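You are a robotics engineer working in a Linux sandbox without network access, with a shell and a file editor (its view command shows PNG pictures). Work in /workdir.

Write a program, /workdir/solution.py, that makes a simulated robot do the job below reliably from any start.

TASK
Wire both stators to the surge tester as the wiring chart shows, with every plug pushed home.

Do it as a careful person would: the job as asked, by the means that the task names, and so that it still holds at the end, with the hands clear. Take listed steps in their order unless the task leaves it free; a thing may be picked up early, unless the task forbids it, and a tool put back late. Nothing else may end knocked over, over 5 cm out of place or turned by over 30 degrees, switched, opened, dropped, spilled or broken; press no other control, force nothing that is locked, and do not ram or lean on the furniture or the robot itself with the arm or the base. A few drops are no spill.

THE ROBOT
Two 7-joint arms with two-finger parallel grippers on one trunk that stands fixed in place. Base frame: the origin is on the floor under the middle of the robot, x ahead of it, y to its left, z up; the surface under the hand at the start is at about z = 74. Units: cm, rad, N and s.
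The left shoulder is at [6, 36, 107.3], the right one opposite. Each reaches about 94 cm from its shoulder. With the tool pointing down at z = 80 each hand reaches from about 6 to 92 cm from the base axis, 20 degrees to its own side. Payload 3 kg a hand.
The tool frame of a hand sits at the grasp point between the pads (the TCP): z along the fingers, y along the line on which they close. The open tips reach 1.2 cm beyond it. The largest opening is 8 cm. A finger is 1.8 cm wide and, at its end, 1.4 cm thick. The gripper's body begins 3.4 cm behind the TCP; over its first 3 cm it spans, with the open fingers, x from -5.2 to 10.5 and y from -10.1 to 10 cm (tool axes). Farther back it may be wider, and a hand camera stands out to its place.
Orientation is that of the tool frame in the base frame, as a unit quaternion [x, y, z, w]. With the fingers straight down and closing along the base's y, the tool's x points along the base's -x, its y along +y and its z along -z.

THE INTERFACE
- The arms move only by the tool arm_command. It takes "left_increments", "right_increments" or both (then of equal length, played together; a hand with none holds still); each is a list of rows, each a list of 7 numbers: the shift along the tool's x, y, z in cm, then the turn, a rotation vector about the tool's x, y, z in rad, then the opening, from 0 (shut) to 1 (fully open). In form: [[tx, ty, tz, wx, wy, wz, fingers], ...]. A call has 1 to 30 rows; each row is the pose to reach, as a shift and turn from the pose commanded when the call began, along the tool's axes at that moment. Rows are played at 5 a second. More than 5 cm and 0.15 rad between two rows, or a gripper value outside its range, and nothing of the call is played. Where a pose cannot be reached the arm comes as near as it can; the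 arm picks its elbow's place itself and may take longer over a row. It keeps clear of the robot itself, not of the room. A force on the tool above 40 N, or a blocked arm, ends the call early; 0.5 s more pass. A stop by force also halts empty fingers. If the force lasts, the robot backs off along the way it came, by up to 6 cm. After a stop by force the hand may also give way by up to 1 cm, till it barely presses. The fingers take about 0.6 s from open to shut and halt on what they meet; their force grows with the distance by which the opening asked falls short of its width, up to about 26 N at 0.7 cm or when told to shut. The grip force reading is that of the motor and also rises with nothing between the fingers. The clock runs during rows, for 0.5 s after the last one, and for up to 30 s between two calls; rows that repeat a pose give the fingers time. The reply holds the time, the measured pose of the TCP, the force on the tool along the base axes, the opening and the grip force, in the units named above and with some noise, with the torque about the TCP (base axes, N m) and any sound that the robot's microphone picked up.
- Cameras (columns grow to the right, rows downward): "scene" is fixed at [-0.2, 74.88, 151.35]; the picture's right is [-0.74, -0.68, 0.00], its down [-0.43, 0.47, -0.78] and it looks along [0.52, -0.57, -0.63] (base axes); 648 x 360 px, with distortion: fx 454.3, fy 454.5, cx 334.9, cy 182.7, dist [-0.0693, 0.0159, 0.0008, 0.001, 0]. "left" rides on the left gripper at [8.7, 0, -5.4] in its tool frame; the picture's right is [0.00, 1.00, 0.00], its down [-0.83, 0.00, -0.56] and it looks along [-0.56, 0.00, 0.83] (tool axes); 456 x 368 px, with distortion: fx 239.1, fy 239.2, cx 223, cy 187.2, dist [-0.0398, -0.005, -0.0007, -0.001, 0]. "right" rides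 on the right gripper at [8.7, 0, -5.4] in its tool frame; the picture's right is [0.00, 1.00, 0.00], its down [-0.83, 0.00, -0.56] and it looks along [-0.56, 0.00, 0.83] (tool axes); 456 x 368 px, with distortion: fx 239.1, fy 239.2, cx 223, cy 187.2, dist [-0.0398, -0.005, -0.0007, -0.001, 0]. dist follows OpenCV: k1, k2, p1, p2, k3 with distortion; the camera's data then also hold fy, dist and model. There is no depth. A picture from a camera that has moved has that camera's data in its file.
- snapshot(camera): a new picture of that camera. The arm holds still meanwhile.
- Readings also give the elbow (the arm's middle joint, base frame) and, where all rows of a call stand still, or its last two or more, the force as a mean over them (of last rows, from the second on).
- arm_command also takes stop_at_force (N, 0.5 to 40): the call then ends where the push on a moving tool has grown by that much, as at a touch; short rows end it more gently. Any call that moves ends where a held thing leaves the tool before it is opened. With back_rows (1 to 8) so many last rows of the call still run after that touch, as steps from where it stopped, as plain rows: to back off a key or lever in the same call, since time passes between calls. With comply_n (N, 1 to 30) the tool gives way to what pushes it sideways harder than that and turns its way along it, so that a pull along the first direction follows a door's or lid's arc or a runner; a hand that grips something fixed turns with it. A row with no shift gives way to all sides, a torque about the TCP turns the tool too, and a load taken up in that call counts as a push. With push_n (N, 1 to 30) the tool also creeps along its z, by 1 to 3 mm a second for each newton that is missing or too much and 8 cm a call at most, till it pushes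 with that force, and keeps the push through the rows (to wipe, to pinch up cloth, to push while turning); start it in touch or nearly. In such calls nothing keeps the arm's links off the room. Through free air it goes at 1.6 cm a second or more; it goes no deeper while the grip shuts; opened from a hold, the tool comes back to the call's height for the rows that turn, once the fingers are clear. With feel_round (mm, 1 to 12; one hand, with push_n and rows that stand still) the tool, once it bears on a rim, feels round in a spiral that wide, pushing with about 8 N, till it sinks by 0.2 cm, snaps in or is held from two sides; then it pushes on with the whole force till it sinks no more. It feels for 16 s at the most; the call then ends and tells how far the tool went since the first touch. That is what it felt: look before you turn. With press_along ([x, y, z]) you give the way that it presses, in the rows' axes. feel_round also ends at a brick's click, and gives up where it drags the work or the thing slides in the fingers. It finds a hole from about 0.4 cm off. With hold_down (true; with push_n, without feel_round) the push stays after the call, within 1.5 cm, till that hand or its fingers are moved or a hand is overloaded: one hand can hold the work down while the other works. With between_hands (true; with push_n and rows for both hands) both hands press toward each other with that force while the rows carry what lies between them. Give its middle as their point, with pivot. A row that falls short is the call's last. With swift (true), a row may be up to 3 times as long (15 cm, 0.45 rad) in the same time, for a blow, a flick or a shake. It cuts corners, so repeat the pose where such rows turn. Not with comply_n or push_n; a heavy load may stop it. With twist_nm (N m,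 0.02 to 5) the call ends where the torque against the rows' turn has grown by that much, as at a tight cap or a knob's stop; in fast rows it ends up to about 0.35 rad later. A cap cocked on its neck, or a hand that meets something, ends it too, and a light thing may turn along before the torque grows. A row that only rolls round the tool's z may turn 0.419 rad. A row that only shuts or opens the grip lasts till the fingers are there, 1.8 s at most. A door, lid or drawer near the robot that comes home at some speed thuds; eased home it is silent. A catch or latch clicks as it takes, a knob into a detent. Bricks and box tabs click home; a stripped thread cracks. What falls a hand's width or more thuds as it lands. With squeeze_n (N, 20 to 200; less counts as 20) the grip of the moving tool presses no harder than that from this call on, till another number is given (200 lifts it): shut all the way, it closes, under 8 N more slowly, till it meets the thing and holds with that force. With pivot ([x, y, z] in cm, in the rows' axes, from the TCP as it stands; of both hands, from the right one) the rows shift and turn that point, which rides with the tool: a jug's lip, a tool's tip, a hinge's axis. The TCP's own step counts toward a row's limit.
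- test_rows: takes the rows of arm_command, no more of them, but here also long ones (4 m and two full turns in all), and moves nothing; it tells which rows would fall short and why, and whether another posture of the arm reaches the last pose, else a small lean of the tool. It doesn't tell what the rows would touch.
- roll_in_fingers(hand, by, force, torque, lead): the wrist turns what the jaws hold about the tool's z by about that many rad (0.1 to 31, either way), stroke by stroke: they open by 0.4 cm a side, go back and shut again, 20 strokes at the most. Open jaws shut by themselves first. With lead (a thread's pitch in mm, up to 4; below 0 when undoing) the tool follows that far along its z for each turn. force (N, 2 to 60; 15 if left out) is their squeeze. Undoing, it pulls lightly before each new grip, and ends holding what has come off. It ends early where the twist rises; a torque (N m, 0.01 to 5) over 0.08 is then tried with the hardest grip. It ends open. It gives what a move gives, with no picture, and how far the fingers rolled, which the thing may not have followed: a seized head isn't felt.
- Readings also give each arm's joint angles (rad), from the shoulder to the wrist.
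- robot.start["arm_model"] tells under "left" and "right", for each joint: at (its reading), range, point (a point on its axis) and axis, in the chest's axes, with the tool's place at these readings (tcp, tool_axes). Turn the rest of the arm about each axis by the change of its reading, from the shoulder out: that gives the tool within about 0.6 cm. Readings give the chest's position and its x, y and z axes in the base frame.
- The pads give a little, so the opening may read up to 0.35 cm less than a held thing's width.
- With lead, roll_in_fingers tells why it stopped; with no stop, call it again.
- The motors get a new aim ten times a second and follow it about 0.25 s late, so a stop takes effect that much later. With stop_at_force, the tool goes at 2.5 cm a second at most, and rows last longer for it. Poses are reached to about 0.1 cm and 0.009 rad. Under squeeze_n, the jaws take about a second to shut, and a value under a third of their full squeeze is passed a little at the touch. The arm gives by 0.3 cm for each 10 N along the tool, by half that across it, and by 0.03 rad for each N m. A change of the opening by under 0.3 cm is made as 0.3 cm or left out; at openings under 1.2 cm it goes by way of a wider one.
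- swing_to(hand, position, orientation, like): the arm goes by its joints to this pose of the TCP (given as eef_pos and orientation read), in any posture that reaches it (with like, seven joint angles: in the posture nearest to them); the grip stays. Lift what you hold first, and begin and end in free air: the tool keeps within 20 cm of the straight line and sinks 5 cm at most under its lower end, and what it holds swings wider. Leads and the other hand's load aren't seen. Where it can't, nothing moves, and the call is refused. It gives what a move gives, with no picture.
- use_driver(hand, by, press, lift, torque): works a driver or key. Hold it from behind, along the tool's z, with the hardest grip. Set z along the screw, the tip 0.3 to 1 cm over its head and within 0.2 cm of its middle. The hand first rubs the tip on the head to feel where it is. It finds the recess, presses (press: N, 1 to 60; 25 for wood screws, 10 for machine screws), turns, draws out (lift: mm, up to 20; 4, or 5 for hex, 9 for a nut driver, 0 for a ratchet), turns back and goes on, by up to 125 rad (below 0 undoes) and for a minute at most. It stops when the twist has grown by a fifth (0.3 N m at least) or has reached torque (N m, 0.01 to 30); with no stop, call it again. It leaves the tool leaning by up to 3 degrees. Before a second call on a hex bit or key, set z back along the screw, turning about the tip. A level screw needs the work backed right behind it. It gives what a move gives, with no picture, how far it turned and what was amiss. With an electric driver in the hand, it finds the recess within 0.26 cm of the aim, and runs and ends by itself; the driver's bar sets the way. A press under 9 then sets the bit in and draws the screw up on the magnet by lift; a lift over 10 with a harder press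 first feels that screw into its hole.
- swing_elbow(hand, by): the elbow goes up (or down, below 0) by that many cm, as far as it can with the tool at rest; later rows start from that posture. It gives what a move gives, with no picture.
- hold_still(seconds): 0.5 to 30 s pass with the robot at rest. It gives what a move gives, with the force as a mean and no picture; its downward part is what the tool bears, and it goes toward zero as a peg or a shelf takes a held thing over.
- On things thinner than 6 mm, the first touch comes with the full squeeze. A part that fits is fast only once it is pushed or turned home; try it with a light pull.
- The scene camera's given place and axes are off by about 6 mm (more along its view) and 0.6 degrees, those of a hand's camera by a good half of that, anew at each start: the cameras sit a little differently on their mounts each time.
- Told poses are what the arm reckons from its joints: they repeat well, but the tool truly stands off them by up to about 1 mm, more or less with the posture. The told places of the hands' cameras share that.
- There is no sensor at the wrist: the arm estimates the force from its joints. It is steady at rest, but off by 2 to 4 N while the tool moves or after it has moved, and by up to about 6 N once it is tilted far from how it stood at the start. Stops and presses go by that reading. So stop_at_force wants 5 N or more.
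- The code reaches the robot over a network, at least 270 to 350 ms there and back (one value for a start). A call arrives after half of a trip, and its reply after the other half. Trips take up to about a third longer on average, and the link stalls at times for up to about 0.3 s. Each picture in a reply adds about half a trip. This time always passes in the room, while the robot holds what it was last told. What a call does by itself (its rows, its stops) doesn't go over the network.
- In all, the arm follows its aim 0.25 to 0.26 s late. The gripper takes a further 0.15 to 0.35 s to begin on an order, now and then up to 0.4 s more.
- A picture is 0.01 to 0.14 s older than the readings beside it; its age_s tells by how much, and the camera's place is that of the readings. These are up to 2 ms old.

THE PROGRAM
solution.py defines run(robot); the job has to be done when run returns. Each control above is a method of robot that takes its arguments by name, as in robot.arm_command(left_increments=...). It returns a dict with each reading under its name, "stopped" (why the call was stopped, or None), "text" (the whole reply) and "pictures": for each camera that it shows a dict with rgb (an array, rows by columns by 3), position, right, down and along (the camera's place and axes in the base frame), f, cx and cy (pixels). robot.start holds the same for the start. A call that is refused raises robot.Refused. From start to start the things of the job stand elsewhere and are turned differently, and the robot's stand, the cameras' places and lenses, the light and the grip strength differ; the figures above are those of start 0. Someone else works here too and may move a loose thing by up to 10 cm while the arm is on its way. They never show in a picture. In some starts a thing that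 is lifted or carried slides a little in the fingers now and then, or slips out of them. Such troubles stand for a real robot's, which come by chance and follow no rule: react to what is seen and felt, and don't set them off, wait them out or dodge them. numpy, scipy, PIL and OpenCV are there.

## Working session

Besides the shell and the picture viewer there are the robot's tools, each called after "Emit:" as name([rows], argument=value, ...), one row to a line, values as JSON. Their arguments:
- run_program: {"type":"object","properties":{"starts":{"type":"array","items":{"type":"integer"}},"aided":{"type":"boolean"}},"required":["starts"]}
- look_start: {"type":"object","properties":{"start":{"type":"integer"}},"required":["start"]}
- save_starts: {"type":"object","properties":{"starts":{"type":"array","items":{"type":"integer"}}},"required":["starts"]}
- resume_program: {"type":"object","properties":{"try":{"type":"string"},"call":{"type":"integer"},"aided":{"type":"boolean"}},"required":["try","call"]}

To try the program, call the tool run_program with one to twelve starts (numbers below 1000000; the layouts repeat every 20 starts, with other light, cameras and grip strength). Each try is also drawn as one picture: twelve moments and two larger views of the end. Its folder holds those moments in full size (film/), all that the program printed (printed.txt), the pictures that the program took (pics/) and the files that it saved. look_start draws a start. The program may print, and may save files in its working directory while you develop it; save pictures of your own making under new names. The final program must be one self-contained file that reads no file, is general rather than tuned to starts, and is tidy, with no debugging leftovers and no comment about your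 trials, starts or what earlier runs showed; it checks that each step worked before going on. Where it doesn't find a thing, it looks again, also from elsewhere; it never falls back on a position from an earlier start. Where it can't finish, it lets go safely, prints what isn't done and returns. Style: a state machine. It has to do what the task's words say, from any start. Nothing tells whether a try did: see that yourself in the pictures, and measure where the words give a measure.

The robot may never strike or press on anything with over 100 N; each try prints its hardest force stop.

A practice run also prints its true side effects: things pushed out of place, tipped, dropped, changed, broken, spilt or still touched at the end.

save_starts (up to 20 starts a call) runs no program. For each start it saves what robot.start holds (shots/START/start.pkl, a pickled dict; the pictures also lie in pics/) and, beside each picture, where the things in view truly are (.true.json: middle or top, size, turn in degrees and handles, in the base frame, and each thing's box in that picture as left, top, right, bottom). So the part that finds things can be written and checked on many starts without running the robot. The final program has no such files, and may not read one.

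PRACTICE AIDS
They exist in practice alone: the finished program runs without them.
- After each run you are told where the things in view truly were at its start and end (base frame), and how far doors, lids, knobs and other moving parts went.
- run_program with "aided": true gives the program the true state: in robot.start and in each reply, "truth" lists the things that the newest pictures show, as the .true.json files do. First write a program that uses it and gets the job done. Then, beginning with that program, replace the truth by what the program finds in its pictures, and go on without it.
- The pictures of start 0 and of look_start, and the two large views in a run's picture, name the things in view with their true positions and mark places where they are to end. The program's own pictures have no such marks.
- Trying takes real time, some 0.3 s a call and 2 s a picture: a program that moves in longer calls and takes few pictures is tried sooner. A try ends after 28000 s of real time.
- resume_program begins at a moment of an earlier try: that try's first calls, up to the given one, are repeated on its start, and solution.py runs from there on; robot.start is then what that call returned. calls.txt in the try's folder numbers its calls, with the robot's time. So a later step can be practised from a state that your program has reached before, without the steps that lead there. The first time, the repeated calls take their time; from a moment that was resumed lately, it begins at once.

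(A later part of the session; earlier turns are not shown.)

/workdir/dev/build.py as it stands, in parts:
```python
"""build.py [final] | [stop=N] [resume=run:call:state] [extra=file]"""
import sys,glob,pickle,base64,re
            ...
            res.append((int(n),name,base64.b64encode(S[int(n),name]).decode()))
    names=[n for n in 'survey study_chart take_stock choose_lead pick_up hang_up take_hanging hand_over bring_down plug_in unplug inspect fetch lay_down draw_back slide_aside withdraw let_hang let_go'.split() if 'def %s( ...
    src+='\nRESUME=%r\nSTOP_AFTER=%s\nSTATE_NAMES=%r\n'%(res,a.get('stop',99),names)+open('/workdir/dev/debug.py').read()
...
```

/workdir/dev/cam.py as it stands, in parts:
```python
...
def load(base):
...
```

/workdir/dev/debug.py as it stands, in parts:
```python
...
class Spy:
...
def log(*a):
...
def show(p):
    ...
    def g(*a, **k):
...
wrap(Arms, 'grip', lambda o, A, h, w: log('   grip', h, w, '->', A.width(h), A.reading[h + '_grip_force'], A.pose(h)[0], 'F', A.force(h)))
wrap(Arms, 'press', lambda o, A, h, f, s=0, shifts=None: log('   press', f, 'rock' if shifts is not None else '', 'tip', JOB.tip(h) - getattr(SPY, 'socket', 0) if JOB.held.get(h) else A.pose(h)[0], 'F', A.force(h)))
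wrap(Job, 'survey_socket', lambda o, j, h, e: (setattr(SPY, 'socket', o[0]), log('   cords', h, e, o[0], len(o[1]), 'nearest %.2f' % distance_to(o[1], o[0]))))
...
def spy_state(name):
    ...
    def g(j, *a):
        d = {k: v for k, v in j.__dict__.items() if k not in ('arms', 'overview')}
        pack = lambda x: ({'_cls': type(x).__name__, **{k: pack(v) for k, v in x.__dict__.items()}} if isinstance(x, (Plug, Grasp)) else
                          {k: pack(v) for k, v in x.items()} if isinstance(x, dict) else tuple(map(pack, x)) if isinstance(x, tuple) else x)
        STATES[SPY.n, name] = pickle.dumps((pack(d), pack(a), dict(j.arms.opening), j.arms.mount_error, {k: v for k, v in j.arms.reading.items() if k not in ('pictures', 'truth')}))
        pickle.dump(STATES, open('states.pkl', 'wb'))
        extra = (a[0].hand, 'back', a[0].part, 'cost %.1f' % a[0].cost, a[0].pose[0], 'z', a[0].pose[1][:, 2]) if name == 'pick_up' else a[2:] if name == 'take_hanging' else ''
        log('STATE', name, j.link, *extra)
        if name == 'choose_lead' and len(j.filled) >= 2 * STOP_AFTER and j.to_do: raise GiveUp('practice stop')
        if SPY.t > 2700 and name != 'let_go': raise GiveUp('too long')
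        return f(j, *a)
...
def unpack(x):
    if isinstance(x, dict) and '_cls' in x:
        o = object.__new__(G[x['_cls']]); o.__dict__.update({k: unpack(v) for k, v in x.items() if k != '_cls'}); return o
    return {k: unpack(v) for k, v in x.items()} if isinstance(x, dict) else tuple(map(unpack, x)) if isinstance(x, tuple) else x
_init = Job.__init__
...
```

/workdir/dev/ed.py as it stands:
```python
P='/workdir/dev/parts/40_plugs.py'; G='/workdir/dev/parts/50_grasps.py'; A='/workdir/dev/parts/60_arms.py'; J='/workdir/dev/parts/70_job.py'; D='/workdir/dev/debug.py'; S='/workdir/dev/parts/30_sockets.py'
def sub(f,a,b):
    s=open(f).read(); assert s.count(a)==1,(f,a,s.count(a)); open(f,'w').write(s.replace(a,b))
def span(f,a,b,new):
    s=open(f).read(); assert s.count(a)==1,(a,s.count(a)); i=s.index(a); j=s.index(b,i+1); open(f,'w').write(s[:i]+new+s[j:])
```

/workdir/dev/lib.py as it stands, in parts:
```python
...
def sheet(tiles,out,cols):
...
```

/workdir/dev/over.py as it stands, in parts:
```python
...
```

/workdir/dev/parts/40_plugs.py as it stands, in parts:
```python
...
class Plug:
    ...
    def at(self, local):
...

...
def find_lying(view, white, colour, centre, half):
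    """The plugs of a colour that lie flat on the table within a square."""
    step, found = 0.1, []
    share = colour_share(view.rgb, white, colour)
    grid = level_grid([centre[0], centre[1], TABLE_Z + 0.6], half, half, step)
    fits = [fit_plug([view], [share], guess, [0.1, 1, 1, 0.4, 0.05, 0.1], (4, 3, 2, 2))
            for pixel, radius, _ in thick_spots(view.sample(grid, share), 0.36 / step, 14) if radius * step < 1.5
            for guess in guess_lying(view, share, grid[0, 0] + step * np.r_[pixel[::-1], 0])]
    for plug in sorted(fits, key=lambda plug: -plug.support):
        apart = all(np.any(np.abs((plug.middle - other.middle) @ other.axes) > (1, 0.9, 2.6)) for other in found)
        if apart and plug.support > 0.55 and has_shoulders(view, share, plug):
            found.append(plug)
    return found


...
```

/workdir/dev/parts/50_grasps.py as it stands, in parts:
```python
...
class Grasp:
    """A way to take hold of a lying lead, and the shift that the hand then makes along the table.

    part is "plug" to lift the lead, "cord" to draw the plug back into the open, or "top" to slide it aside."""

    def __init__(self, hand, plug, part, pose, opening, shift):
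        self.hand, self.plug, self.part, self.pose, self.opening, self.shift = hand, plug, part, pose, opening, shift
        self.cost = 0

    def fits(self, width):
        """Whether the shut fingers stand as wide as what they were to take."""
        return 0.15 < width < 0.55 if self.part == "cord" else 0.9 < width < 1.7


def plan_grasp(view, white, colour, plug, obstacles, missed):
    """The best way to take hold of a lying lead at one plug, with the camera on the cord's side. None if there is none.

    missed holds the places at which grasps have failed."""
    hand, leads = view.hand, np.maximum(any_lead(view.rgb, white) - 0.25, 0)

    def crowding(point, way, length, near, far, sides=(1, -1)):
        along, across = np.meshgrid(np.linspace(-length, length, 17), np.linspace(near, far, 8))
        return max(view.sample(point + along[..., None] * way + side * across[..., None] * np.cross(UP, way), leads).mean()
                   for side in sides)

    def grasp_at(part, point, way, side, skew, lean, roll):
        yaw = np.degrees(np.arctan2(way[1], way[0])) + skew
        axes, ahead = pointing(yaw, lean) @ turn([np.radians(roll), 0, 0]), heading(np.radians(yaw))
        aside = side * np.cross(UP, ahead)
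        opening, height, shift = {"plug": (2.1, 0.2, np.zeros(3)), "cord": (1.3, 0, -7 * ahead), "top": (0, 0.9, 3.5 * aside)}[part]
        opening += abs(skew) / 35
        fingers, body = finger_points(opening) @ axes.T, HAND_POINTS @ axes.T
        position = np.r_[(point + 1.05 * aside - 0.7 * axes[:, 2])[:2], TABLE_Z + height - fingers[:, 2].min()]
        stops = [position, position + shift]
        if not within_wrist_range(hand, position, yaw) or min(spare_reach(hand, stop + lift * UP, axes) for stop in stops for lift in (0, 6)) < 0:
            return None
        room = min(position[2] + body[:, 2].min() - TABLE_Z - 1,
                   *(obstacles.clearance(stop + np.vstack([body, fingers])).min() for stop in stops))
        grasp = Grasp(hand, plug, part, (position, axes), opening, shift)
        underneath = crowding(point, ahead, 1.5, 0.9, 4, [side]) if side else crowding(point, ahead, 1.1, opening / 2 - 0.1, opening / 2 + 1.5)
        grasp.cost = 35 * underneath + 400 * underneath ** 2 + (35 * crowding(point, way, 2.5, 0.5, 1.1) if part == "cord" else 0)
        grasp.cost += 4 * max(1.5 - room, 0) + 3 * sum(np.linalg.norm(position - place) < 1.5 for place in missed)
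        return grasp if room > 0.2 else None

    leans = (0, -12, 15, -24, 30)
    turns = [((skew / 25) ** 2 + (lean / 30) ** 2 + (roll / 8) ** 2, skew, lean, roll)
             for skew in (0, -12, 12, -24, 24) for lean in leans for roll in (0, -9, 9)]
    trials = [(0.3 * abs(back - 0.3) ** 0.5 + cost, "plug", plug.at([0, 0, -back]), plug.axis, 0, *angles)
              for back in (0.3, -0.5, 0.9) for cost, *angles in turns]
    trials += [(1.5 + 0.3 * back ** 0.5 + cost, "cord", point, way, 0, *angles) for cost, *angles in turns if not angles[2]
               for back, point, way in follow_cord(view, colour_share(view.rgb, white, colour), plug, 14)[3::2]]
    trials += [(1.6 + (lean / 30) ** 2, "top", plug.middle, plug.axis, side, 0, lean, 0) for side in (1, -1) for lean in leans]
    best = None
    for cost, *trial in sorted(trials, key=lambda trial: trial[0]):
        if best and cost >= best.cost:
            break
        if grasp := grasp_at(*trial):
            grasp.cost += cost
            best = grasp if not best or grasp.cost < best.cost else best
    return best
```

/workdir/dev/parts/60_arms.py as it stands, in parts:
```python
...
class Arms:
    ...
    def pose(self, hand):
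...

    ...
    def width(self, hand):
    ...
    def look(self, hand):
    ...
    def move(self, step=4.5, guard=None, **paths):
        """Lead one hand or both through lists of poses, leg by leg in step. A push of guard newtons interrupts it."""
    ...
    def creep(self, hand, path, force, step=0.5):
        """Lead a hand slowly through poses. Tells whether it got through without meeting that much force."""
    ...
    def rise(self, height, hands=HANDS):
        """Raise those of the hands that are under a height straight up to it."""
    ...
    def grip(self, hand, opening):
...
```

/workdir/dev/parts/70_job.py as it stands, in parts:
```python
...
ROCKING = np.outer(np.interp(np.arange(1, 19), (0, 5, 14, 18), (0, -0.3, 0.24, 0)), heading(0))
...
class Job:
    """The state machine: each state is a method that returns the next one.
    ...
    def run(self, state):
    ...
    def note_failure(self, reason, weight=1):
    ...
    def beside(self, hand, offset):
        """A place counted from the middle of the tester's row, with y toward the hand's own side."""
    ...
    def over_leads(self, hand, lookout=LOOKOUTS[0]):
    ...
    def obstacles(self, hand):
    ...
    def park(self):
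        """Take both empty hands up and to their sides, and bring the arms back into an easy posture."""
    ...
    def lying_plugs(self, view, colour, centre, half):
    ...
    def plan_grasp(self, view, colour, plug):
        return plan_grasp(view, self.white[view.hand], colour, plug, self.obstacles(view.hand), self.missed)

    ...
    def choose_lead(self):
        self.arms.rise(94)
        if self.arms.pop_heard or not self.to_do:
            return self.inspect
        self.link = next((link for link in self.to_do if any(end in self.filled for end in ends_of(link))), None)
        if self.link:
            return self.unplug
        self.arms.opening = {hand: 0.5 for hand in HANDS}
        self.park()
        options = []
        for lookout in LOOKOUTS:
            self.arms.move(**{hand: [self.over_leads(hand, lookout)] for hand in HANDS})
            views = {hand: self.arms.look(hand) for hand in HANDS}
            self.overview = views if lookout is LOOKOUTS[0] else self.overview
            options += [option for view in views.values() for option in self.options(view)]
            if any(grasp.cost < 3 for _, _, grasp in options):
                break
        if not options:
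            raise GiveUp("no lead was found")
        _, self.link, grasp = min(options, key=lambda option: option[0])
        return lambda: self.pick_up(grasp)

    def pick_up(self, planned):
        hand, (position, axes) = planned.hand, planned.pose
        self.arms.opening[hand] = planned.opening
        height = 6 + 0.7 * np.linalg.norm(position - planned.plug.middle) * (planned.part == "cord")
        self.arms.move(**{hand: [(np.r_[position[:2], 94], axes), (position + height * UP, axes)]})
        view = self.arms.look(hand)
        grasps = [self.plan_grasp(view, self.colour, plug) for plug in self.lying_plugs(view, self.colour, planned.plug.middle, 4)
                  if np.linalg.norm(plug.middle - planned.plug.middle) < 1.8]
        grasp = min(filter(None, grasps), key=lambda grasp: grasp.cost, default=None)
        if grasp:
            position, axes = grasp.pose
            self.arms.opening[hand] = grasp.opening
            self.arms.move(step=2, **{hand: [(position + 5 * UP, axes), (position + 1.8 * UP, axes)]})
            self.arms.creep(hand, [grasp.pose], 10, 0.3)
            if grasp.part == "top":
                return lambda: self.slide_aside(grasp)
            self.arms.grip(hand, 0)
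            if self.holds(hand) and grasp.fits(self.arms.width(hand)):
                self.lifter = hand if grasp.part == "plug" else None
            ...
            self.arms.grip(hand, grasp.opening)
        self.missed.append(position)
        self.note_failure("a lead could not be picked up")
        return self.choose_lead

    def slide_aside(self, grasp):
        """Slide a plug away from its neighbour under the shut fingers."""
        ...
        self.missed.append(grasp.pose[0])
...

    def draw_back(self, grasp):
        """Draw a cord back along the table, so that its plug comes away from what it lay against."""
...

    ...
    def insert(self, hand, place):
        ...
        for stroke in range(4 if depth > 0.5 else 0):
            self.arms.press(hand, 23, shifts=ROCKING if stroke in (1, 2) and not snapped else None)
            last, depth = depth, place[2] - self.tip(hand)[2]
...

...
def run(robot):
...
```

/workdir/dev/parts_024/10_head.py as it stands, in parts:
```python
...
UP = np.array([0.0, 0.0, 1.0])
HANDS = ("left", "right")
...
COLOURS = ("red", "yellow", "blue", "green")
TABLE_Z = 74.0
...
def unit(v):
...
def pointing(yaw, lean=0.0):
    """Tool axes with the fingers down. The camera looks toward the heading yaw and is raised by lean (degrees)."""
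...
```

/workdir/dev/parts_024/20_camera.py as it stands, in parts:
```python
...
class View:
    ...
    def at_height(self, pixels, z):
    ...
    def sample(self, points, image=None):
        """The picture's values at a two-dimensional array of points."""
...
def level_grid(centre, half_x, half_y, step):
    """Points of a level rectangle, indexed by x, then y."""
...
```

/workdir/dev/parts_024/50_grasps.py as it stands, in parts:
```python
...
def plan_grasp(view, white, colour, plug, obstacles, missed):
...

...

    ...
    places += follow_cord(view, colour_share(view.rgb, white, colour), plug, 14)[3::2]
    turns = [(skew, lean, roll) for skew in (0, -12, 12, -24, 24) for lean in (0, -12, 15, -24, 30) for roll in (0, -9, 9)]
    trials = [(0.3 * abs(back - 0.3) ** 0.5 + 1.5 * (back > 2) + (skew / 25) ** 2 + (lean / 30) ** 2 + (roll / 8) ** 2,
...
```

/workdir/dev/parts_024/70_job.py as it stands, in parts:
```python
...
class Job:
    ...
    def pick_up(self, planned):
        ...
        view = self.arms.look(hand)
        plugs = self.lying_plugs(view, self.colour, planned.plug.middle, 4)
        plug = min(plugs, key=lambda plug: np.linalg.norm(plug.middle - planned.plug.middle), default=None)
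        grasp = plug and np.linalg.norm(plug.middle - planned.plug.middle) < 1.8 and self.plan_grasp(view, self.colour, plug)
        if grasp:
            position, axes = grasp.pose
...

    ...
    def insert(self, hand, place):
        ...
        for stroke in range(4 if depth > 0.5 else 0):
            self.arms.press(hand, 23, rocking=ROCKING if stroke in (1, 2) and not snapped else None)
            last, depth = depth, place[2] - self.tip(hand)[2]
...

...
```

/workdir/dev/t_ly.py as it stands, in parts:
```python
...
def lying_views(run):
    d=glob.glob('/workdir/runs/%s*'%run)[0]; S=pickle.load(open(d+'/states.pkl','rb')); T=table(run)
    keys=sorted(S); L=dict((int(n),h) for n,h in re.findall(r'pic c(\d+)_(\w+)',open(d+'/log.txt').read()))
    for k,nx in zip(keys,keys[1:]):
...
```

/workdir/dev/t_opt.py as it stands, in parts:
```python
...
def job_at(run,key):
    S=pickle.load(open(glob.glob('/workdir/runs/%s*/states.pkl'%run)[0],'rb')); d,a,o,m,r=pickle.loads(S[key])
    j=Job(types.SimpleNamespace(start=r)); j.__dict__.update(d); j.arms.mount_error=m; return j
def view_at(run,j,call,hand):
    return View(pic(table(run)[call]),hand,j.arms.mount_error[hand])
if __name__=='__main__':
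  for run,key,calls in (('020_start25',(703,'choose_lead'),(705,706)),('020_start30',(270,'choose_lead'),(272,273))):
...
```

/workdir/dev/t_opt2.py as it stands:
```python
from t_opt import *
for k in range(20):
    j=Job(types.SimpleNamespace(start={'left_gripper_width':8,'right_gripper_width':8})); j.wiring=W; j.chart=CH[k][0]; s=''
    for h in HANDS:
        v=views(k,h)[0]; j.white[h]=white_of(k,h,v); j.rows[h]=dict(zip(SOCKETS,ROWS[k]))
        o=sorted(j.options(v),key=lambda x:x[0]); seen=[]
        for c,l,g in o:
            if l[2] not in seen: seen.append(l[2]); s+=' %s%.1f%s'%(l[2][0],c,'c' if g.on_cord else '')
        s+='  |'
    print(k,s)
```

View /tmp/a.png

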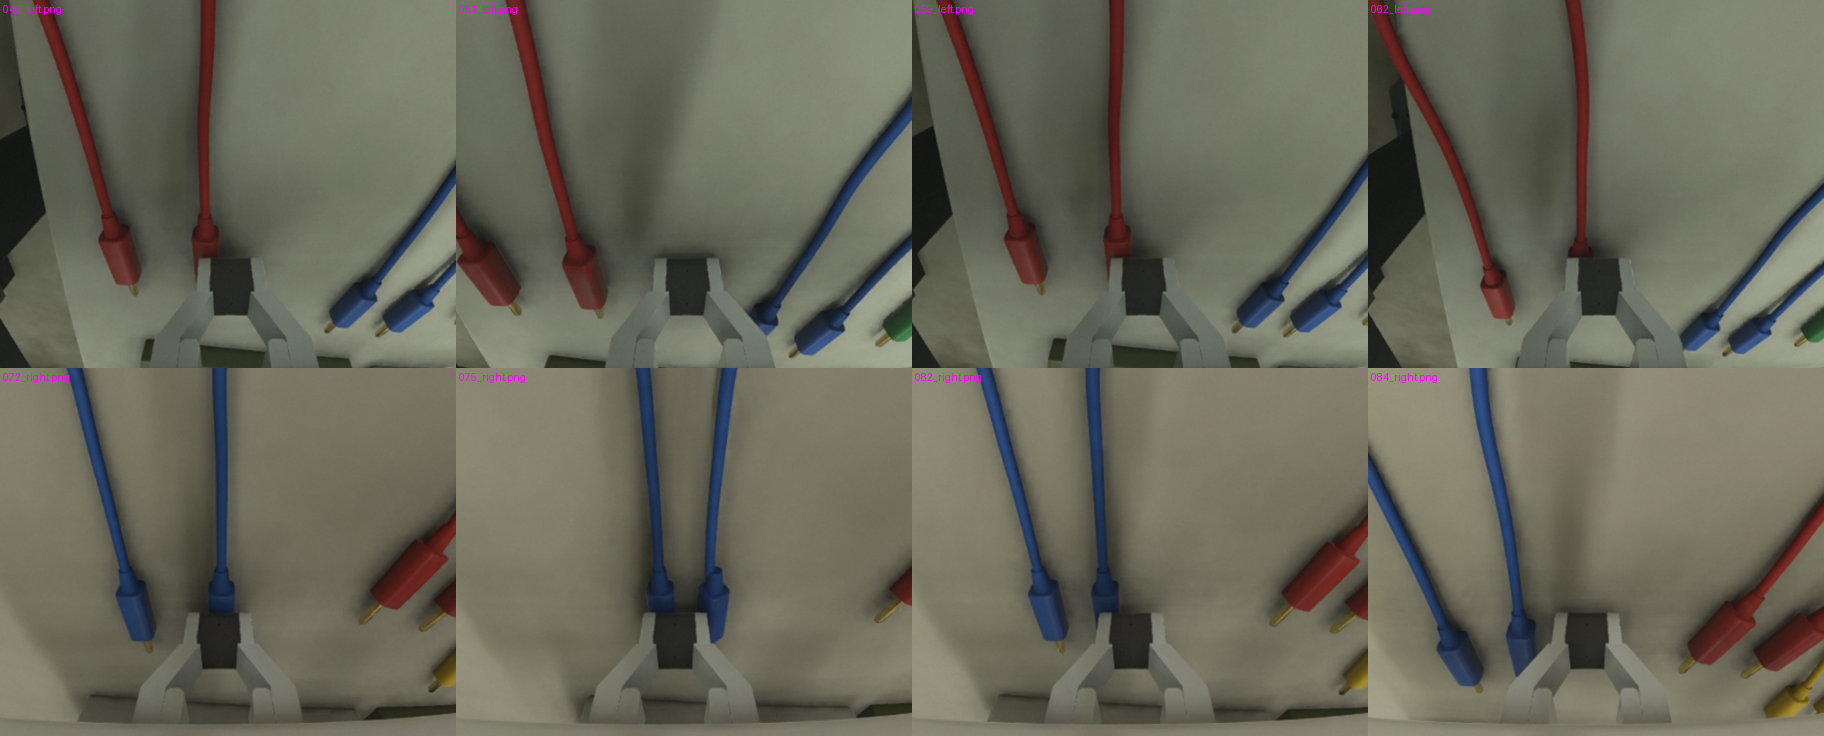

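```bash
cd /workdir/dev; python3 - <<'E'
from ed import *
sub(G,'or "top" to slide it aside.','or "face" to push it back.')
sub(G,'''"top": (0, 0.9, 3.5 * aside)}''','''"face": (0, 0.85, -6 * ahead)}''')
sub(G,'''        aside = side * np.cross(UP, ahead)
''','')
sub(G,'(point + 1.05 * aside - 0.7 * axes[:, 2])','(point + 1.1 * side * np.cross(UP, ahead) - 0.7 * axes[:, 2])')
sub(G,'''crowding(point, ahead, 1.5, 0.9, 4, [side]) if side''','''crowding(plug.middle, ahead, 3.5, 0.9, 2.5, [side]) if side''')
sub(G,'''        grasp.cost += 4 * max(1.5 - room, 0) + 3 * sum(np.linalg.norm(position - place) < 1.5 for place in missed)
''','''        tried = np.array([np.linalg.norm(position - other.pose[0]) for other in missed if other.part == part])
        grasp.cost += 4 * max(1.5 - room, 0) + 3 * np.sum(tried < 1.5) + (part != "plug") * np.sum(tried < 12)
''')
sub(G,'missed holds the places at which grasps have failed.','missed holds the grasps that have not led to a lift.')
sub(G,'''    leans = (0, -12, 15, -24, 30)
''','')
sub(G,'for lean in leans for roll','for lean in (0, -12, 15, -24, 30) for roll')
sub(G,'''(1.6 + (lean / 30) ** 2, "top", plug.middle, plug.axis, side, 0, lean, 0) for side in (1, -1) for lean in leans]''','''(1.4 + (lean / 30) ** 2, "face", plug.at([0, 0, 2.8]), plug.axis, side, 0, lean, 0)
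               for side in (1, -1) for lean in (0, -12, -24)]''')
sub(J,'''if grasp.part == "top":
                return lambda: self.slide_aside(grasp)''','''if grasp.part == "face":
                return lambda: self.push_back(grasp)''')
span(J,'    def slide_aside(','    def draw_back(','''    def push_back(self, grasp):
        """Push a plug back from beside its neighbour, with the shut fingers just over its pin."""
        position, axes = grasp.pose
        self.arms.creep(grasp.hand, [(position + grasp.shift, axes)], 10)
        self.missed.append(grasp)
        self.note_failure("a plug could not be brought into the open")
        return self.choose_lead

''')
sub(J,'''        self.missed.append(position)
        self.note_failure("a lead could not''','''        self.missed.append(grasp or planned)
        self.note_failure("a lead could not''')
sub(J,'self.missed.append(position)','self.missed.append(grasp)')
sub(J,'shifts=ROCKING if','rocking=ROCKING if')
import re
old=open('parts_024/60_arms.py').read(); open(A,'w').write(old)
sub(D,"s=0, shifts=None: log('   press', f, 'rock' if shifts","s=0, rocking=None: log('   press', f, 'rock' if rocking")
sub('build.py','slide_aside','push_back')
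sub(D,"""{k: pack(v) for k, v in x.items()} if isinstance(x, dict) else tuple(map(pack, x)) if isinstance(x, tuple) else x)""","""{k: pack(v) for k, v in x.items()} if isinstance(x, dict) else type(x)(map(pack, x)) if isinstance(x, (tuple, list)) else x)""")
sub(D,"tuple(map(unpack, x)) if isinstance(x, tuple) else x","type(x)(map(unpack, x)) if isinstance(x, (tuple, list)) else x")
sub('t_opt2.py',"'c' if g.on_cord else ''","g.part[0].replace('p','')")
sub('t_opt.py',"j.arms.mount_error=m; return j","j.arms.mount_error=m; j.missed=[]; return j")
E
cat > x_slide.py <<'E'

_choose = Job.choose_lead
TESTS = [('left', 'red', 'plugs'), ('right', 'blue', 'cords'), ('left', 'blue', 'cords'), ('right', 'green', 'plugs')]
def see(j, h, col):
    A = j.arms; A.rise(94); A.opening[h] = 0.5; A.move(**{h: [j.over_leads(h)]}); v = A.look(h)
    ps = j.lying_plugs(v, col, v.at_height(v.centre, 74), 32)
    log('SEE', h, col, [show(p) for p in ps], 'apart', len(ps) == 2 and round(float(np.linalg.norm(ps[0].middle - ps[1].middle)), 2))
    return ps
def experiment(j):
    A = j.arms
    if not TESTS: return None
    if j.link and j.failures < 6 and getattr(j, 'going', 0): return _choose(j)
    h, col, how = TESTS.pop(0); A.rise(94); A.opening = {h: 0.5 for h in HANDS}; j.park(); j.failures = 0
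    ps = see(j, h, col)
    if len(ps) < 2: return j.choose_lead
    p, q = ps[:2]; way = unit((p.axis + q.axis) * [1, 1, 0]); axes = pointing(np.degrees(np.arctan2(way[1], way[0])))
    pos = np.r_[((p.middle + q.middle) / 2 - way * (4 if how == 'cords' else 0))[:2], 75.25]
    A.opening[h] = 6.2 if how == 'plugs' else 5.4; A.move(**{h: [(np.r_[pos[:2], 94], axes), (pos + 1.8 * UP, axes)]}); A.creep(h, [(pos, axes)], 10, 0.3)
    A.grip(h, 2.35 if how == 'plugs' else 0.5); A.grip(h, 3.2)
    j.link = next(l for l in j.wiring if l[2] == col); j.going = 1; j.only = h, col
    return lambda: _choose(j)
def choose2(j):
    if not TESTS and not getattr(j, 'going', 0): return None
    if getattr(j, 'going', 0) and j.failures < 6: return _choose(j)
    return experiment(j)
Job.choose_lead = choose2
_options = Job.options
Job.options = lambda j, v: [o for o in _options(j, v) if (v.hand, o[1][2]) == j.only]
def done(j):
    log('LIFTED', j.link, j.arms.width(j.lifter), 'failures', j.failures); j.arms.grip(j.lifter, 2.1); j.lifter = None; j.going = 0; j.link = None
    return j.choose_lead
Job.hang_up = done
E
python3 build.py extra=x_slide.py; python3 t_opt2.py 2>&1 | tail -20
```

```text
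0  r0.0 y3.0 b6.0 g9.0  | r0.0 g3.0 y4.3f b6.1  |
1  r0.0 y3.0 b6.0 g9.0  | r0.0 y3.0 b6.0 g9.0  |
2  r0.0 y3.8 b6.0 g7.0  | r0.0 y3.0 b6.0 g9.0  |
3  r0.0 y3.0 b6.0 g9.0  | r0.0 y3.0 b6.0 g9.0  |
4  r0.0 y3.4 b6.0 g9.0  | b0.0 y3.0 r4.9f g9.0  |
5  r0.0 y3.4 b6.0 g11.9f  | r0.0 y3.0 b6.0 g9.0  |
6  r0.0 y3.0 b6.0 g9.0  | r0.0 y3.0 b6.0 g9.0  |
7  r0.0 g3.0 b6.0 y7.9  | r0.0 y3.0 b6.0 g9.0  |
8  r0.0 y3.0 b6.0 g9.0  | r0.0 g3.0 y5.4 b6.0  |
9  r0.0 y3.0 b6.0 g9.0  | y0.0 b0.4f r5.5f g9.0  |
10  r0.4f y3.0 g6.0 b6.1  | r0.0 y3.0 g3.7 b6.0  |
11  r0.0 b2.7 y3.0 g9.0  | r0.0 y3.0 b6.0 g9.0  |
12  r0.0 y4.6 b6.0 g12.5c  | r0.0 y3.0 b6.0 g9.0  |
13  r0.0 y3.0 b6.0 g18.8  | r0.0 y3.0 b6.0 g9.0  |
14  r0.0 y3.0 g6.0 b16.0  | r0.0 g3.0 b6.0 y6.4f  |
15  r0.0 y3.0 b6.0 g7.0  | r0.0 g3.0 b6.0 y7.3  |
16  r0.0 y3.0 b6.2 g9.0  | r0.0 y3.0 b6.0 g9.0  |
17  r0.0 y3.0 b6.0 g9.0  | r0.0 y3.0 b6.0 g9.0  |
18  r0.0 y3.0 b6.0 g9.0  | r0.0 y3.0 b6.0 g9.0  |
19  r0.0 y3.4 b6.0 g15.7  | r0.0 y3.0 b6.0 g9.0  |
```

Emit:
run_program(starts=[48,49,42])

```text
start 48: the program ran to its end; ended at 412 s after 183 calls; force stops 0; side effects: none; picture: runs/026_start48/film.png
truly, at the start (base frame, cm): red test lead middle [33.1, 38.2, 74.3]; red plug middle [33.9, 26.6, 74.6], turned 105.0 degrees; red plug middle [37.8, 27.6, 74.6], turned 108.0 degrees; red test lead middle [54.1, -40.1, 74.4]; red plug middle [54.6, -28.8, 74.6], turned -104.0 degrees; red plug middle [58.3, -29.1, 74.6], turned 87.0 degrees; yellow test lead middle [49.6, -33.7, 74.4]; yellow plug middle [46.5, -22.5, 74.6], turned 169.0 degrees; yellow plug middle [50.4, -22.2, 74.6], turned 174.0 degrees; yellow test lead middle [63.4, 36.7, 74.3]; yellow plug middle [63.4, 25.1, 74.6],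 turned 105.0 degrees; yellow plug middle [67.3, 25.8, 74.6], turned 97.0 degrees; blue test lead middle [69.0, -37.5, 74.3]; blue plug middle [65.9, -26.3, 74.6], turned 89.0 degrees; blue plug middle [69.9, -25.9, 74.6], turned 101.0 degrees; blue test lead middle [48.7, 36.7, 74.3]
truly, at the end (base frame, cm): red test lead middle [29.5, 46.3, 73.9]; red plug middle [32.8, 34.5, 74.6], turned -157.0 degrees; red plug middle [35.3, 37.2, 74.6], turned -167.0 degrees; red test lead middle [54.1, -40.1, 74.4]; red plug middle [54.6, -28.8, 74.6], turned -104.0 degrees; red plug middle [58.3, -29.1, 74.6], turned 87.0 degrees; yellow test lead middle [49.6, -33.7, 74.4]; yellow plug middle [46.5, -22.5, 74.6], turned 169.0 degrees; yellow plug middle [50.4, -22.2, 74.6], turned 174.0 degrees; yellow test lead middle [63.4, 36.7, 74.3]; yellow plug middle [63.4, 25.1, 74.6], turned 105.0 degrees; yellow plug middle [67.3, 25.8, 74.6], turned 97.0 degrees; blue test lead middle [69.0, -37.5, 74.3]; blue plug middle [65.9, -26.3, 74.6], turned 89.0 degrees; blue plug middle [69.9, -25.9, 74.6], turned 101.0 degrees; blue test lead middle [48.0, 45.6, 74.3]
Not done: no lead was found
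filled 0 real 363

start 49: the program ran to its end; ended at 411 s after 195 calls; force stops 0; side effects: none; picture: runs/026_start49/film.png
truly, at the start (base frame, cm): red test lead middle [56.1, 32.8, 74.3]; red plug middle [54.3, 21.3, 74.6], turned 93.0 degrees; red plug middle [58.3, 21.4, 74.6], turned 95.0 degrees; red test lead middle [69.2, -42.1, 74.6]; red plug middle [67.4, -30.3, 74.6], turned -117.0 degrees; red plug middle [72.6, -31.0, 74.6], turned -100.0 degrees; yellow test lead middle [64.5, -42.1, 74.3]; yellow plug middle [60.6, -31.2, 74.6], turned 108.0 degrees; yellow plug middle [64.5, -30.5, 74.6], turned 94.0 degrees; yellow test lead middle [81.3, 28.3, 74.3]; yellow plug middle [76.6, 17.7, 74.6], turned 81.0 degrees; yellow plug middle [80.5, 16.7, 74.6], turned 73.0 degrees; blue test lead middle [71.8, -40.1, 74.6]; blue plug middle [78.0, -30.6, 74.6], turned -39.0 degrees; blue plug middle [79.9, -31.9, 74.6], turned -27.0 degrees; blue test lead middle [62.3, 30.9, 74.3]
truly, at the end (base frame, cm): red test lead middle [54.1, 36.6, 74.3]; red plug middle [55.1, 24.4, 74.6], turned 100.0 degrees; red plug middle [58.3, 26.7, 74.6], turned 81.0 degrees; red test lead middle [69.2, -42.1, 74.6]; red plug middle [67.5, -30.3, 74.6], turned 165.0 degrees; red plug middle [72.9, -31.2, 74.6], turned -144.0 degrees; yellow test lead middle [64.5, -42.1, 74.3]; yellow plug middle [60.6, -31.2, 74.6], turned 108.0 degrees; yellow plug middle [64.5, -30.5, 74.6], turned 95.0 degrees; yellow test lead middle [81.3, 28.3, 74.3]; yellow plug middle [76.6, 17.7, 74.6], turned 81.0 degrees; yellow plug middle [80.5, 16.7, 74.6], turned 73.0 degrees; blue test lead middle [71.6, -41.1, 74.5]; blue plug middle [78.0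, -30.6, 74.6], turned -28.0 degrees; blue plug middle [80.0, -34.4, 74.6], turned -6.0 degrees; blue test lead middle [61.1, 45.6, 74.3]
Not done: no lead was found
filled 0 real 379

start 42: the program ran to its end; ended at 448 s after 207 calls; force stops 0; side effects: none; picture: runs/026_start42/film.png
truly, at the start (base frame, cm): red test lead middle [30.4, 28.6, 74.1]; red plug middle [34.3, 17.6, 74.6], turned -155.0 degrees; red plug middle [37.8, 19.6, 74.6], turned -159.0 degrees; red test lead middle [55.1, -40.3, 74.3]; red plug middle [54.3, -28.7, 74.6], turned 84.0 degrees; red plug middle [58.3, -29.2, 74.6], turned 85.0 degrees; yellow test lead middle [48.7, -40.9, 74.3]; yellow plug middle [45.3, -29.8, 74.6], turned 106.0 degrees; yellow plug middle [49.3, -29.3, 74.6], turned 96.0 degrees; yellow test lead middle [69.8, 29.2, 74.3]; yellow plug middle [68.0, 17.8, 74.6], turned 96.0 degrees; yellow plug middle [72.0, 17.9, 74.6], turned 88.0 degrees; blue test lead middle [61.6, -43.0, 74.3]; blue plug middle [63.3, -31.6, 74.6], turned 65.0 degrees; blue plug middle [67.1, -32.8, 74.6], turned 77.0 degrees; blue test lead middle [51.9, 32.4, 74.4]
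truly, at the end (base frame, cm): red test lead middle [27.4, 31.3, 72.6]; red plug middle [33.6, 21.1, 74.7], turned -142.0 degrees; red plug middle [33.8, 23.6, 74.7], turned -157.0 degrees; red test lead middle [55.0, -40.3, 74.3]; red plug middle [54.3, -28.7, 74.6], turned 90.0 degrees; red plug middle [58.3, -29.2, 74.6], turned 91.0 degrees; yellow test lead middle [48.7, -40.9, 74.3]; yellow plug middle [45.3, -29.8, 74.6], turned 106.0 degrees; yellow plug middle [49.3, -29.3, 74.6], turned 96.0 degrees; yellow test lead middle [69.8, 29.2, 74.3]; yellow plug middle [68.0, 17.8, 74.6], turned 96.0 degrees; yellow plug middle [72.0, 17.9, 74.6], turned 88.0 degrees; blue test lead middle [61.8, -57.1, 74.3]; blue plug middle [57.4, -47.4, 74.6], turned 166.0 degrees; blue plug middle [62.6, -44.4, 74.6], turned 97.0 degrees; blue test lead middle [56.8, 38.6, 74.4]
Not done: no lead was found
filled 0 real 420
```

```bash
cd /workdir/dev; for s in 48 49 42; do echo == $s; grep -E "SEE|LIFTED|STATE (pick|push|draw)|STOP|Trace|grip .* 0 |FAILURE a lead|GIVEUP" ../runs/026_start$s/log.txt | sed -E 's/\[[-0-9. ]+\] ax\[[-0-9. ]+\]//g; s/z \[.*//; s/F \[.*//' | cut -c1-120; done
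```

```text
== 48
35 76 SEE left red [' s0.96', ' s0.95'] apart 3.98
37 83    STOPPED stopped in row 7 (left hand): the force on the tool changed by as much as was asked; the c 10
46 96 STATE pick_up (0, 0, 'red') left back face cost 1.5 [34.86 24.4  76.05] 
50 110 STATE push_back (0, 0, 'red')
58 123 STATE pick_up (0, 0, 'red') left back plug cost 1.5 [35.71 30.63 75.4 ] 
63 142    grip left 0 -> 0.31 24.1 [34.83 36.63 75.23] 
63 142 STATE draw_back (0, 0, 'red')
72 159 STATE pick_up (0, 0, 'red') left back plug cost 0.6 [32.97 34.38 75.4 ] 
77 175    grip left 0 -> 1.12 23.7 [32.53 35.17 75.45] 
77 175 LIFTED (0, 0, 'red') 1.12 failures 2
84 188 SEE right blue [' s0.89', ' s0.86'] apart 3.99
95 209 STATE pick_up (4, 2, 'blue') right back plug cost 0.0 [ 69.88 -26.57  75.4 ] 
100 224    grip right 0 -> 1.12 23.8 [ 69.95 -26.61  75.46] 
100 224 LIFTED (4, 2, 'blue') 1.12 failures 0
107 235 SEE left blue [' s0.97', ' s0.96'] apart 3.98
118 254 STATE pick_up (4, 2, 'blue') left back face cost 1.6 [50.88 23.07 76.21] 
122 268 STATE push_back (4, 2, 'blue')
130 281 STATE pick_up (4, 2, 'blue') left back plug cost 1.4 [47.87 28.6  75.4 ] 
135 298    grip left 0 -> 0.31 24.0 [47.34 34.65 75.2 ] 
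135 298 STATE draw_back (4, 2, 'blue')
144 313 STATE pick_up (4, 2, 'blue') left back plug cost 0.7 [49.45 33.28 75.4 ] 
149 329    grip left 0 -> 1.09 23.9 [49.61 33.3  75.7 ] 
149 329 LIFTED (4, 2, 'blue') 1.09 failures 2
156 341 SEE right green [' s0.87', ' s0.87'] apart 4.03
182 396 GIVEUP no lead was found
== 49
35 72 SEE left red [' s0.97', ' s0.95'] apart 3.98
37 77    STOPPED stopped in row 6 (left hand): the force on the tool changed by as much as was asked; the c 10
46 88 STATE pick_up (0, 0, 'red') left back face cost 1.4 [59.12 18.97 76.05] 
50 102 STATE push_back (0, 0, 'red')
58 114 STATE pick_up (0, 0, 'red') left back plug cost 0.0 [54.97 25.01 75.4 ] 
63 129    grip left 0 -> 1.09 43.1 [54.9  25.13 75.37] 
63 129 LIFTED (0, 0, 'red') 1.09 failures 1
70 140 SEE right blue [' s0.94', ' s0.89'] apart 2.37
72 146    STOPPED stopped in row 5 (right hand): the force on the tool changed by as much as was asked; the  10
81 158 STATE pick_up (4, 2, 'blue') right back face cost 1.4 [ 82.36 -30.71  76.05] 
85 172 STATE push_back (4, 2, 'blue')
93 184 STATE pick_up (4, 2, 'blue') right back plug cost 0.0 [ 79.65 -35.02  75.4 ] 
98 199    grip right 0 -> 1.09 43.0 [ 79.53 -35.1   75.33] 
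98 199 LIFTED (4, 2, 'blue') 1.09 failures 1
105 210 SEE left blue [' s0.97', ' s0.94'] apart 3.96
116 228 STATE pick_up (4, 2, 'blue') left back cord cost 2.4 [61.37 28.15 75.2 ] 
121 244    grip left 0 -> 0.25 42.8 [61.37 28.24 75.23] 
121 244 STATE draw_back (4, 2, 'blue')
130 258 STATE pick_up (4, 2, 'blue') left back plug cost 1.6 [63.88 25.02 75.4 ] 
134 274 STATE push_back (4, 2, 'blue')
142 286 STATE pick_up (4, 2, 'blue') left back cord cost 4.1 [60.12 33.34 75.2 ] 
147 302    grip left 0 -> 0.25 42.7 [60.08 33.51 75.23] 
147 302 STATE draw_back (4, 2, 'blue')
156 317 STATE pick_up (4, 2, 'blue') left back plug cost 0.0 [62.96 34.11 75.4 ] 
161 331    grip left 0 -> 1.09 42.8 [62.95 34.32 75.44] 
161 331 LIFTED (4, 2, 'blue') 1.09 failures 3
168 341 SEE right green [' s0.87', ' s0.87'] apart 4.0
194 396 GIVEUP no lead was found
== 42
35 72 SEE left red [' s0.95', ' s0.93'] apart 3.99
46 89 STATE pick_up (0, 0, 'red') left back face cost 1.4 [38.92 17.44 76.05] 
50 103 STATE push_back (0, 0, 'red')
58 116 STATE pick_up (0, 0, 'red') left back plug cost 1.2 [34.14 20.78 75.4 ] 
63 136    grip left 0 -> 1.63 30.9 [34.04 20.89 75.41] 
63 136 LIFTED (0, 0, 'red') 1.63 failures 1
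70 147 SEE right blue [' s0.92', ' s0.83'] apart 3.97
81 165 STATE pick_up (4, 2, 'blue') right back face cost 1.4 [ 64.01 -29.29  76.05] 
85 179 STATE push_back (4, 2, 'blue')
93 191 STATE pick_up (4, 2, 'blue') right back cord cost 2.2 [ 60.49 -41.31  75.2 ] 
98 207    grip right 0 -> 0.26 31.4 [ 60.45 -41.22  75.23] 
98 207 STATE draw_back (4, 2, 'blue')
107 222 STATE pick_up (4, 2, 'blue') right back face cost 2.4 [ 60.81 -40.18  76.05] 
111 236 STATE push_back (4, 2, 'blue')
119 248 STATE pick_up (4, 2, 'blue') right back plug cost 0.0 [ 62.58 -45.08  75.4 ] 
124 264    grip right 0 -> 1.11 30.7 [ 62.61 -45.1   75.39] 
124 264 LIFTED (4, 2, 'blue') 1.11 failures 3
131 274 SEE left blue [' s0.93', ' s0.93'] apart 3.97
142 293 STATE pick_up (4, 2, 'blue') left back cord cost 2.4 [52.32 29.59 75.2 ] 
147 310    grip left 0 -> 0.3 30.9 [52.34 29.68 75.24] 
147 310 STATE draw_back (4, 2, 'blue')
156 325 STATE pick_up (4, 2, 'blue') left back face cost 1.4 [47.53 27.63 76.05] 
160 340 STATE push_back (4, 2, 'blue')
168 352 STATE pick_up (4, 2, 'blue') left back plug cost 0.0 [48.66 31.46 75.4 ] 
173 368    grip left 0 -> 1.11 30.8 [48.76 31.56 75.45] 
173 368 LIFTED (4, 2, 'blue') 1.11 failures 2
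180 379 SEE right green [' s0.88', ' s0.86'] apart 4.01
206 432 GIVEUP no lead was found
```

```bash
cd /workdir/dev; cat > crops.py <<'E'
"""crops.py out cols run:call:x:y ... top-down crops"""
from t_opt import *
import re
def crop(run,c,x,y,half=9):
    d=glob.glob('/workdir/runs/%s*'%run)[0]; S=pickle.load(open(d+'/states.pkl','rb')); L=dict((int(n),h) for n,h in re.findall(r'pic c(\d+)_(\w+)',open(d+'/log.txt').read()))
    c=min(L,key=lambda k:abs(k-c)); j=job_at(run,max(k for k in S if k[0]<=c or k==sorted(S)[2])); v=view_at(run,j,c,L[c])
    g=level_grid([x,y,74.6],half,half,0.06); im=np.clip(v.sample(g)[::-1,::-1]*1.2,0,255).astype(np.uint8).copy()
    px=lambda p:tuple((np.array([y+half-p[1],x+half-p[0]])/0.06).astype(int).tolist())
    for col in COLOURS:
        for p in j.lying_plugs(v,col,np.array([x,y,74]),half):
            cv2.line(im,px(p.middle),px(p.tip),(255,0,255),1); cv2.putText(im,'%.2f'%p.support,px(p.middle),0,0.4,(255,255,255),1)
    cv2.putText(im,'%s %d'%(run[-2:],c),(3,14),0,0.5,(0,0,0),1); return im
if __name__=='__main__':
    sheet([crop(a.split(':')[0],*map(int,a.split(':')[1:])) for a in sys.argv[3:]],sys.argv[1],int(sys.argv[2]))
E
grep SEE ../runs/026_start4[892]/log.txt | grep green | cut -c1-200; python3 crops.py /tmp/a.png 6 026_start48:45:35:30 026_start48:57:35:30 026_start48:60:35:30 026_start48:71:34:34 026_start48:117:48:29 026_start48:129:48:29 026_start49:115:62:24 026_start49:129:62:28 026_start49:141:62:30 026_start42:57:35:22 026_start42:60:35:22 026_start42:92:62:-37 026_start42:106:61:-42 026_start42:118:61:-44 026_start48:167:37:-27 026_start49:179:52:-33  026_start42:191:37:-31
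```

```text
../runs/026_start42/log.txt:180 379 SEE right green ['[ 37.22 -31.14  74.65] ax[0.24 0.97 0.  ] s0.88', '[ 41.12 -32.06  74.64] ax[0.23 0.97 0.  ] s0.86'] apart 4.01
../runs/026_start48/log.txt:156 341 SEE right green ['[ 38.11 -21.99  74.63] ax[-0.5   0.86  0.01] s0.87', '[ 34.67 -24.08  74.64] ax[-0.51  0.86  0.01] s0.87'] apart 4.03
../runs/026_start49/log.txt:168 341 SEE right green ['[ 53.6  -32.71  74.64] ax[0.44 0.9  0.02] s0.87', '[ 49.99 -30.98  74.64] ax[0.44 0.9  0.02] s0.87'] apart 4.0
```

View /tmp/a.png

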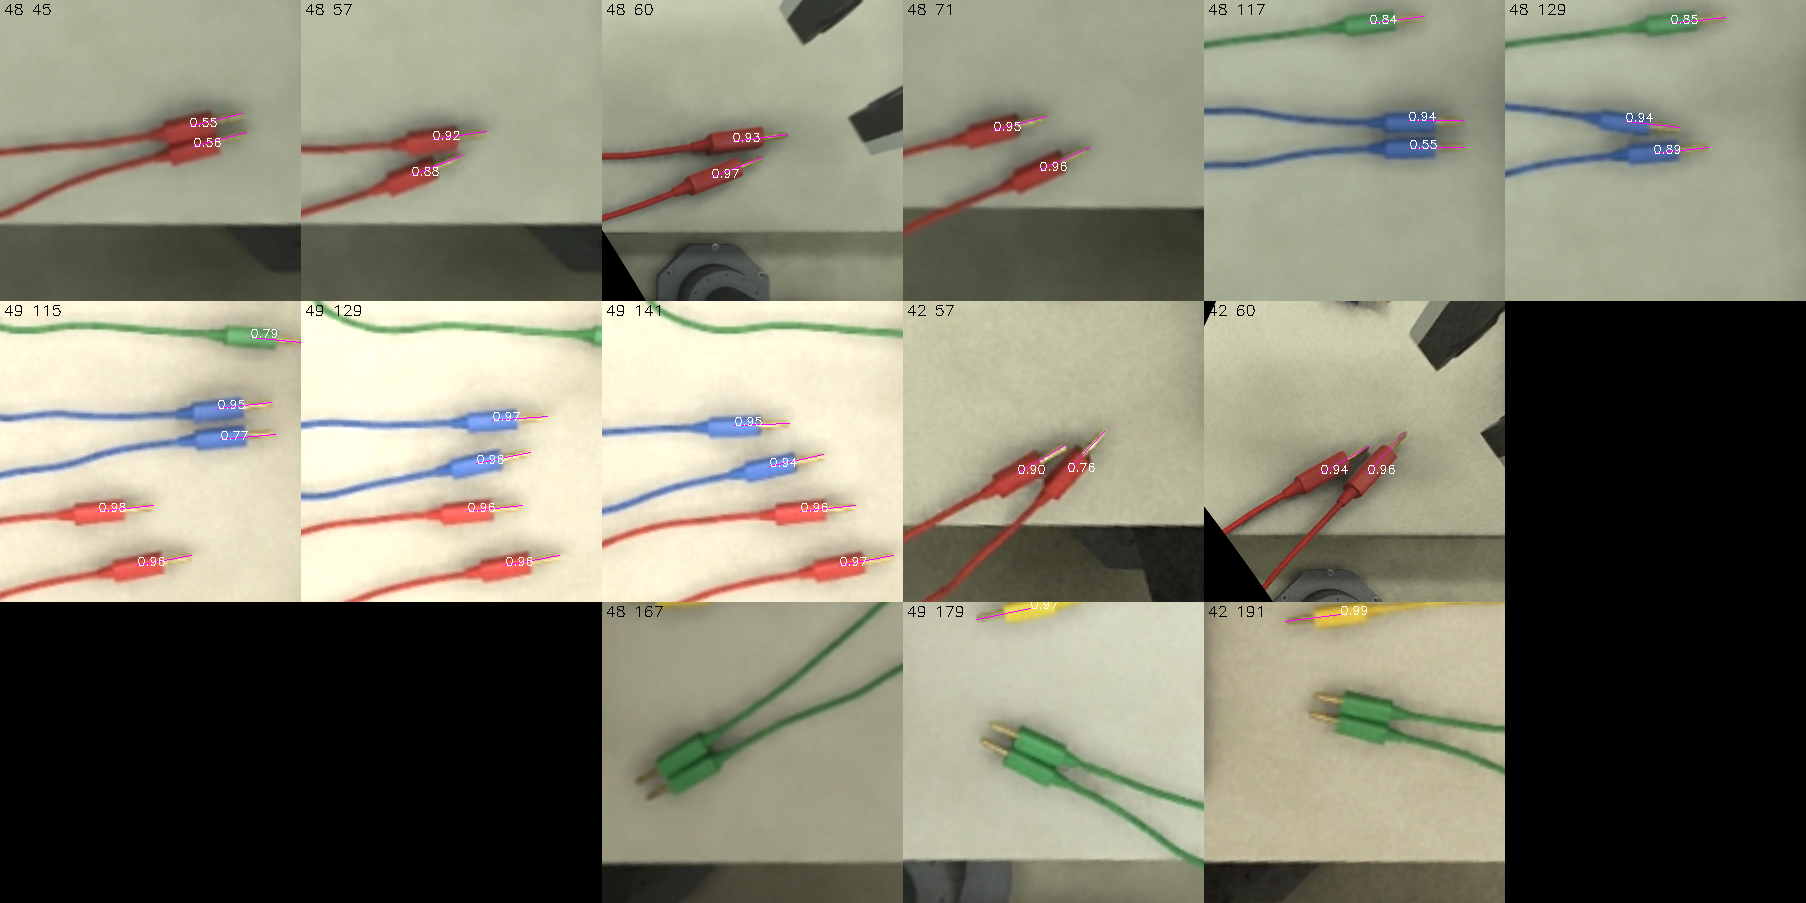

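```bash
cd /workdir/dev; grep -hE "grip \w+ 0 -> .* 7[56]\.[0-9]+ *\] F" ../runs/02[034]_*/log.txt | awk '{print $7}' | sort -n | uniq -c | tr '\n' ' '; python3 - <<'E'
from ed import *
sub(P,'plug.support > 0.55 and has','plug.support > 0.42 and has')
sub(G,'def plan_grasp(view, white, colour, plug, obstacles, missed):','def plan_grasp(view, white, colour, plug, obstacles, open_place, missed):')
sub(G,'''    missed holds the grasps that have not led to a lift."""''','''    A plug that must be moved first is steered toward open_place. missed holds the grasps that have not led to a lift."""''')
sub(G,'''        opening, height, shift = {"plug": (2.1, 0.2, np.zeros(3)), "cord": (1.3, 0, -7 * ahead), "face": (0, 0.85, -6 * ahead)}[part]
        opening += abs(skew) / 35
''','''        opening, height, travel = {"plug": (2.1, 0.2, 0), "cord": (1.3, 0, 7), "face": (0, 0.85, 6)}[part]
        opening, across = opening + abs(skew) / 35, np.cross(UP, ahead)
        shift = travel * unit(np.clip(0.04 * (open_place - point) @ across, -0.55, 0.55) * across - ahead)
''')
sub(G,'1.1 * side * np.cross(UP, ahead)','1.1 * side * across')
sub(G,'0.9 < width < 1.7','0.9 < width < 1.36')
sub(J,'''        return plan_grasp(view, self.white[view.hand], colour, plug, self.obstacles(view.hand), self.missed)''','''        hand = view.hand
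        return plan_grasp(view, self.white[hand], colour, plug, self.obstacles(hand), self.beside(hand, (-2, 36, TABLE_Z)), self.missed)''')
sub(J,'if any(grasp.cost < 3 for _, _, grasp in options):','if any(grasp.cost < 3 and grasp.plug.support > 0.6 for _, _, grasp in options):')
span(J,'        grasps = [self.plan_grasp(view','        if grasp:','''        plugs = self.lying_plugs(view, self.colour, planned.plug.middle, 4)
        plug = min(plugs, key=lambda plug: np.linalg.norm(plug.middle - planned.plug.middle), default=None)
        grasp = plug and np.linalg.norm(plug.middle - planned.plug.middle) < 1.8 and self.plan_grasp(view, self.colour, plug)
''')
E
python3 crops.py /tmp/a.png 6 026_start48:45:35:30 026_start48:48:35:30 026_start48:167:37:-27 026_start48:170:37:-27 026_start48:173:37:-27 026_start49:179:52:-33 026_start49:182:52:-33 026_start49:185:52:-33  026_start42:191:37:-31 026_start42:194:37:-31 026_start42:197:37:-31 026_start42:46:36:19;  python3 t_opt2.py
```

```text
      3 0.0       4 0.21       1 0.23       1 0.25       1 0.26       2 0.27       2 0.31      20 0.32       1 0.34       1 1.02       1 1.07      10 1.08      11 1.09      39 1.1      32 1.11      32 1.12       1 1.13 0  r0.0 y3.0 b6.0 g9.0  | r0.0 g3.0 y4.3f b6.1  |
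1  r0.0 y3.0 b6.0 g9.0  | r0.0 y3.0 b6.0 g9.0  |
2  r0.0 y3.8 b6.0 g7.0  | r0.0 y3.0 b6.0 g9.0  |
3  r0.0 y3.0 b6.0 g9.0  | r0.0 y3.0 b6.0 g9.0  |
4  r0.0 y3.4 b6.0 g9.0  | b0.0 y3.0 r4.9f g9.0  |
5  r0.0 y3.4 b6.0 g11.9f  | r0.0 y3.0 b6.0 g9.0  |
6  r0.0 y3.0 b6.0 g9.0  | r0.0 y3.0 b6.0 g9.0  |
7  r0.0 g3.0 b6.0 y7.9  | r0.0 y3.0 b6.0 g9.0  |
8  r0.0 y3.0 b6.0 g9.0  | r0.0 g3.0 y5.4 b6.0  |
9  r0.0 y3.0 b6.0 g9.0  | y0.0 b0.4f r5.5f g9.0  |
10  r0.4f y3.0 g6.0 b6.1  | r0.0 y3.0 g3.7 b6.0  |
11  r0.0 b2.7 y3.0 g9.0  | r0.0 y3.0 b6.0 g9.0  |
12  r0.0 y4.6 b6.0 g12.3c  | r0.0 y3.0 b6.0 g9.0  |
13  r0.0 y3.0 b6.0 g18.8  | r0.0 y3.0 b6.0 g9.0  |
14  r0.0 y3.0 g6.0 b16.0  | r0.0 g3.0 b6.0 y6.4f  |
15  r0.0 y3.0 b6.0 g7.0  | r0.0 g3.0 b6.0 y7.3  |
16  r0.0 y3.0 b6.2 g9.0  | r0.0 y3.0 b6.0 g9.0  |
17  r0.0 y3.0 b6.0 g9.0  | r0.0 y3.0 b6.0 g9.0  |
18  r0.0 y3.0 b6.0 g9.0  | r0.0 y3.0 b6.0 g9.0  |
19  r0.0 y3.4 b6.0 g15.7  | r0.0 y3.0 b6.0 g9.0  |
```

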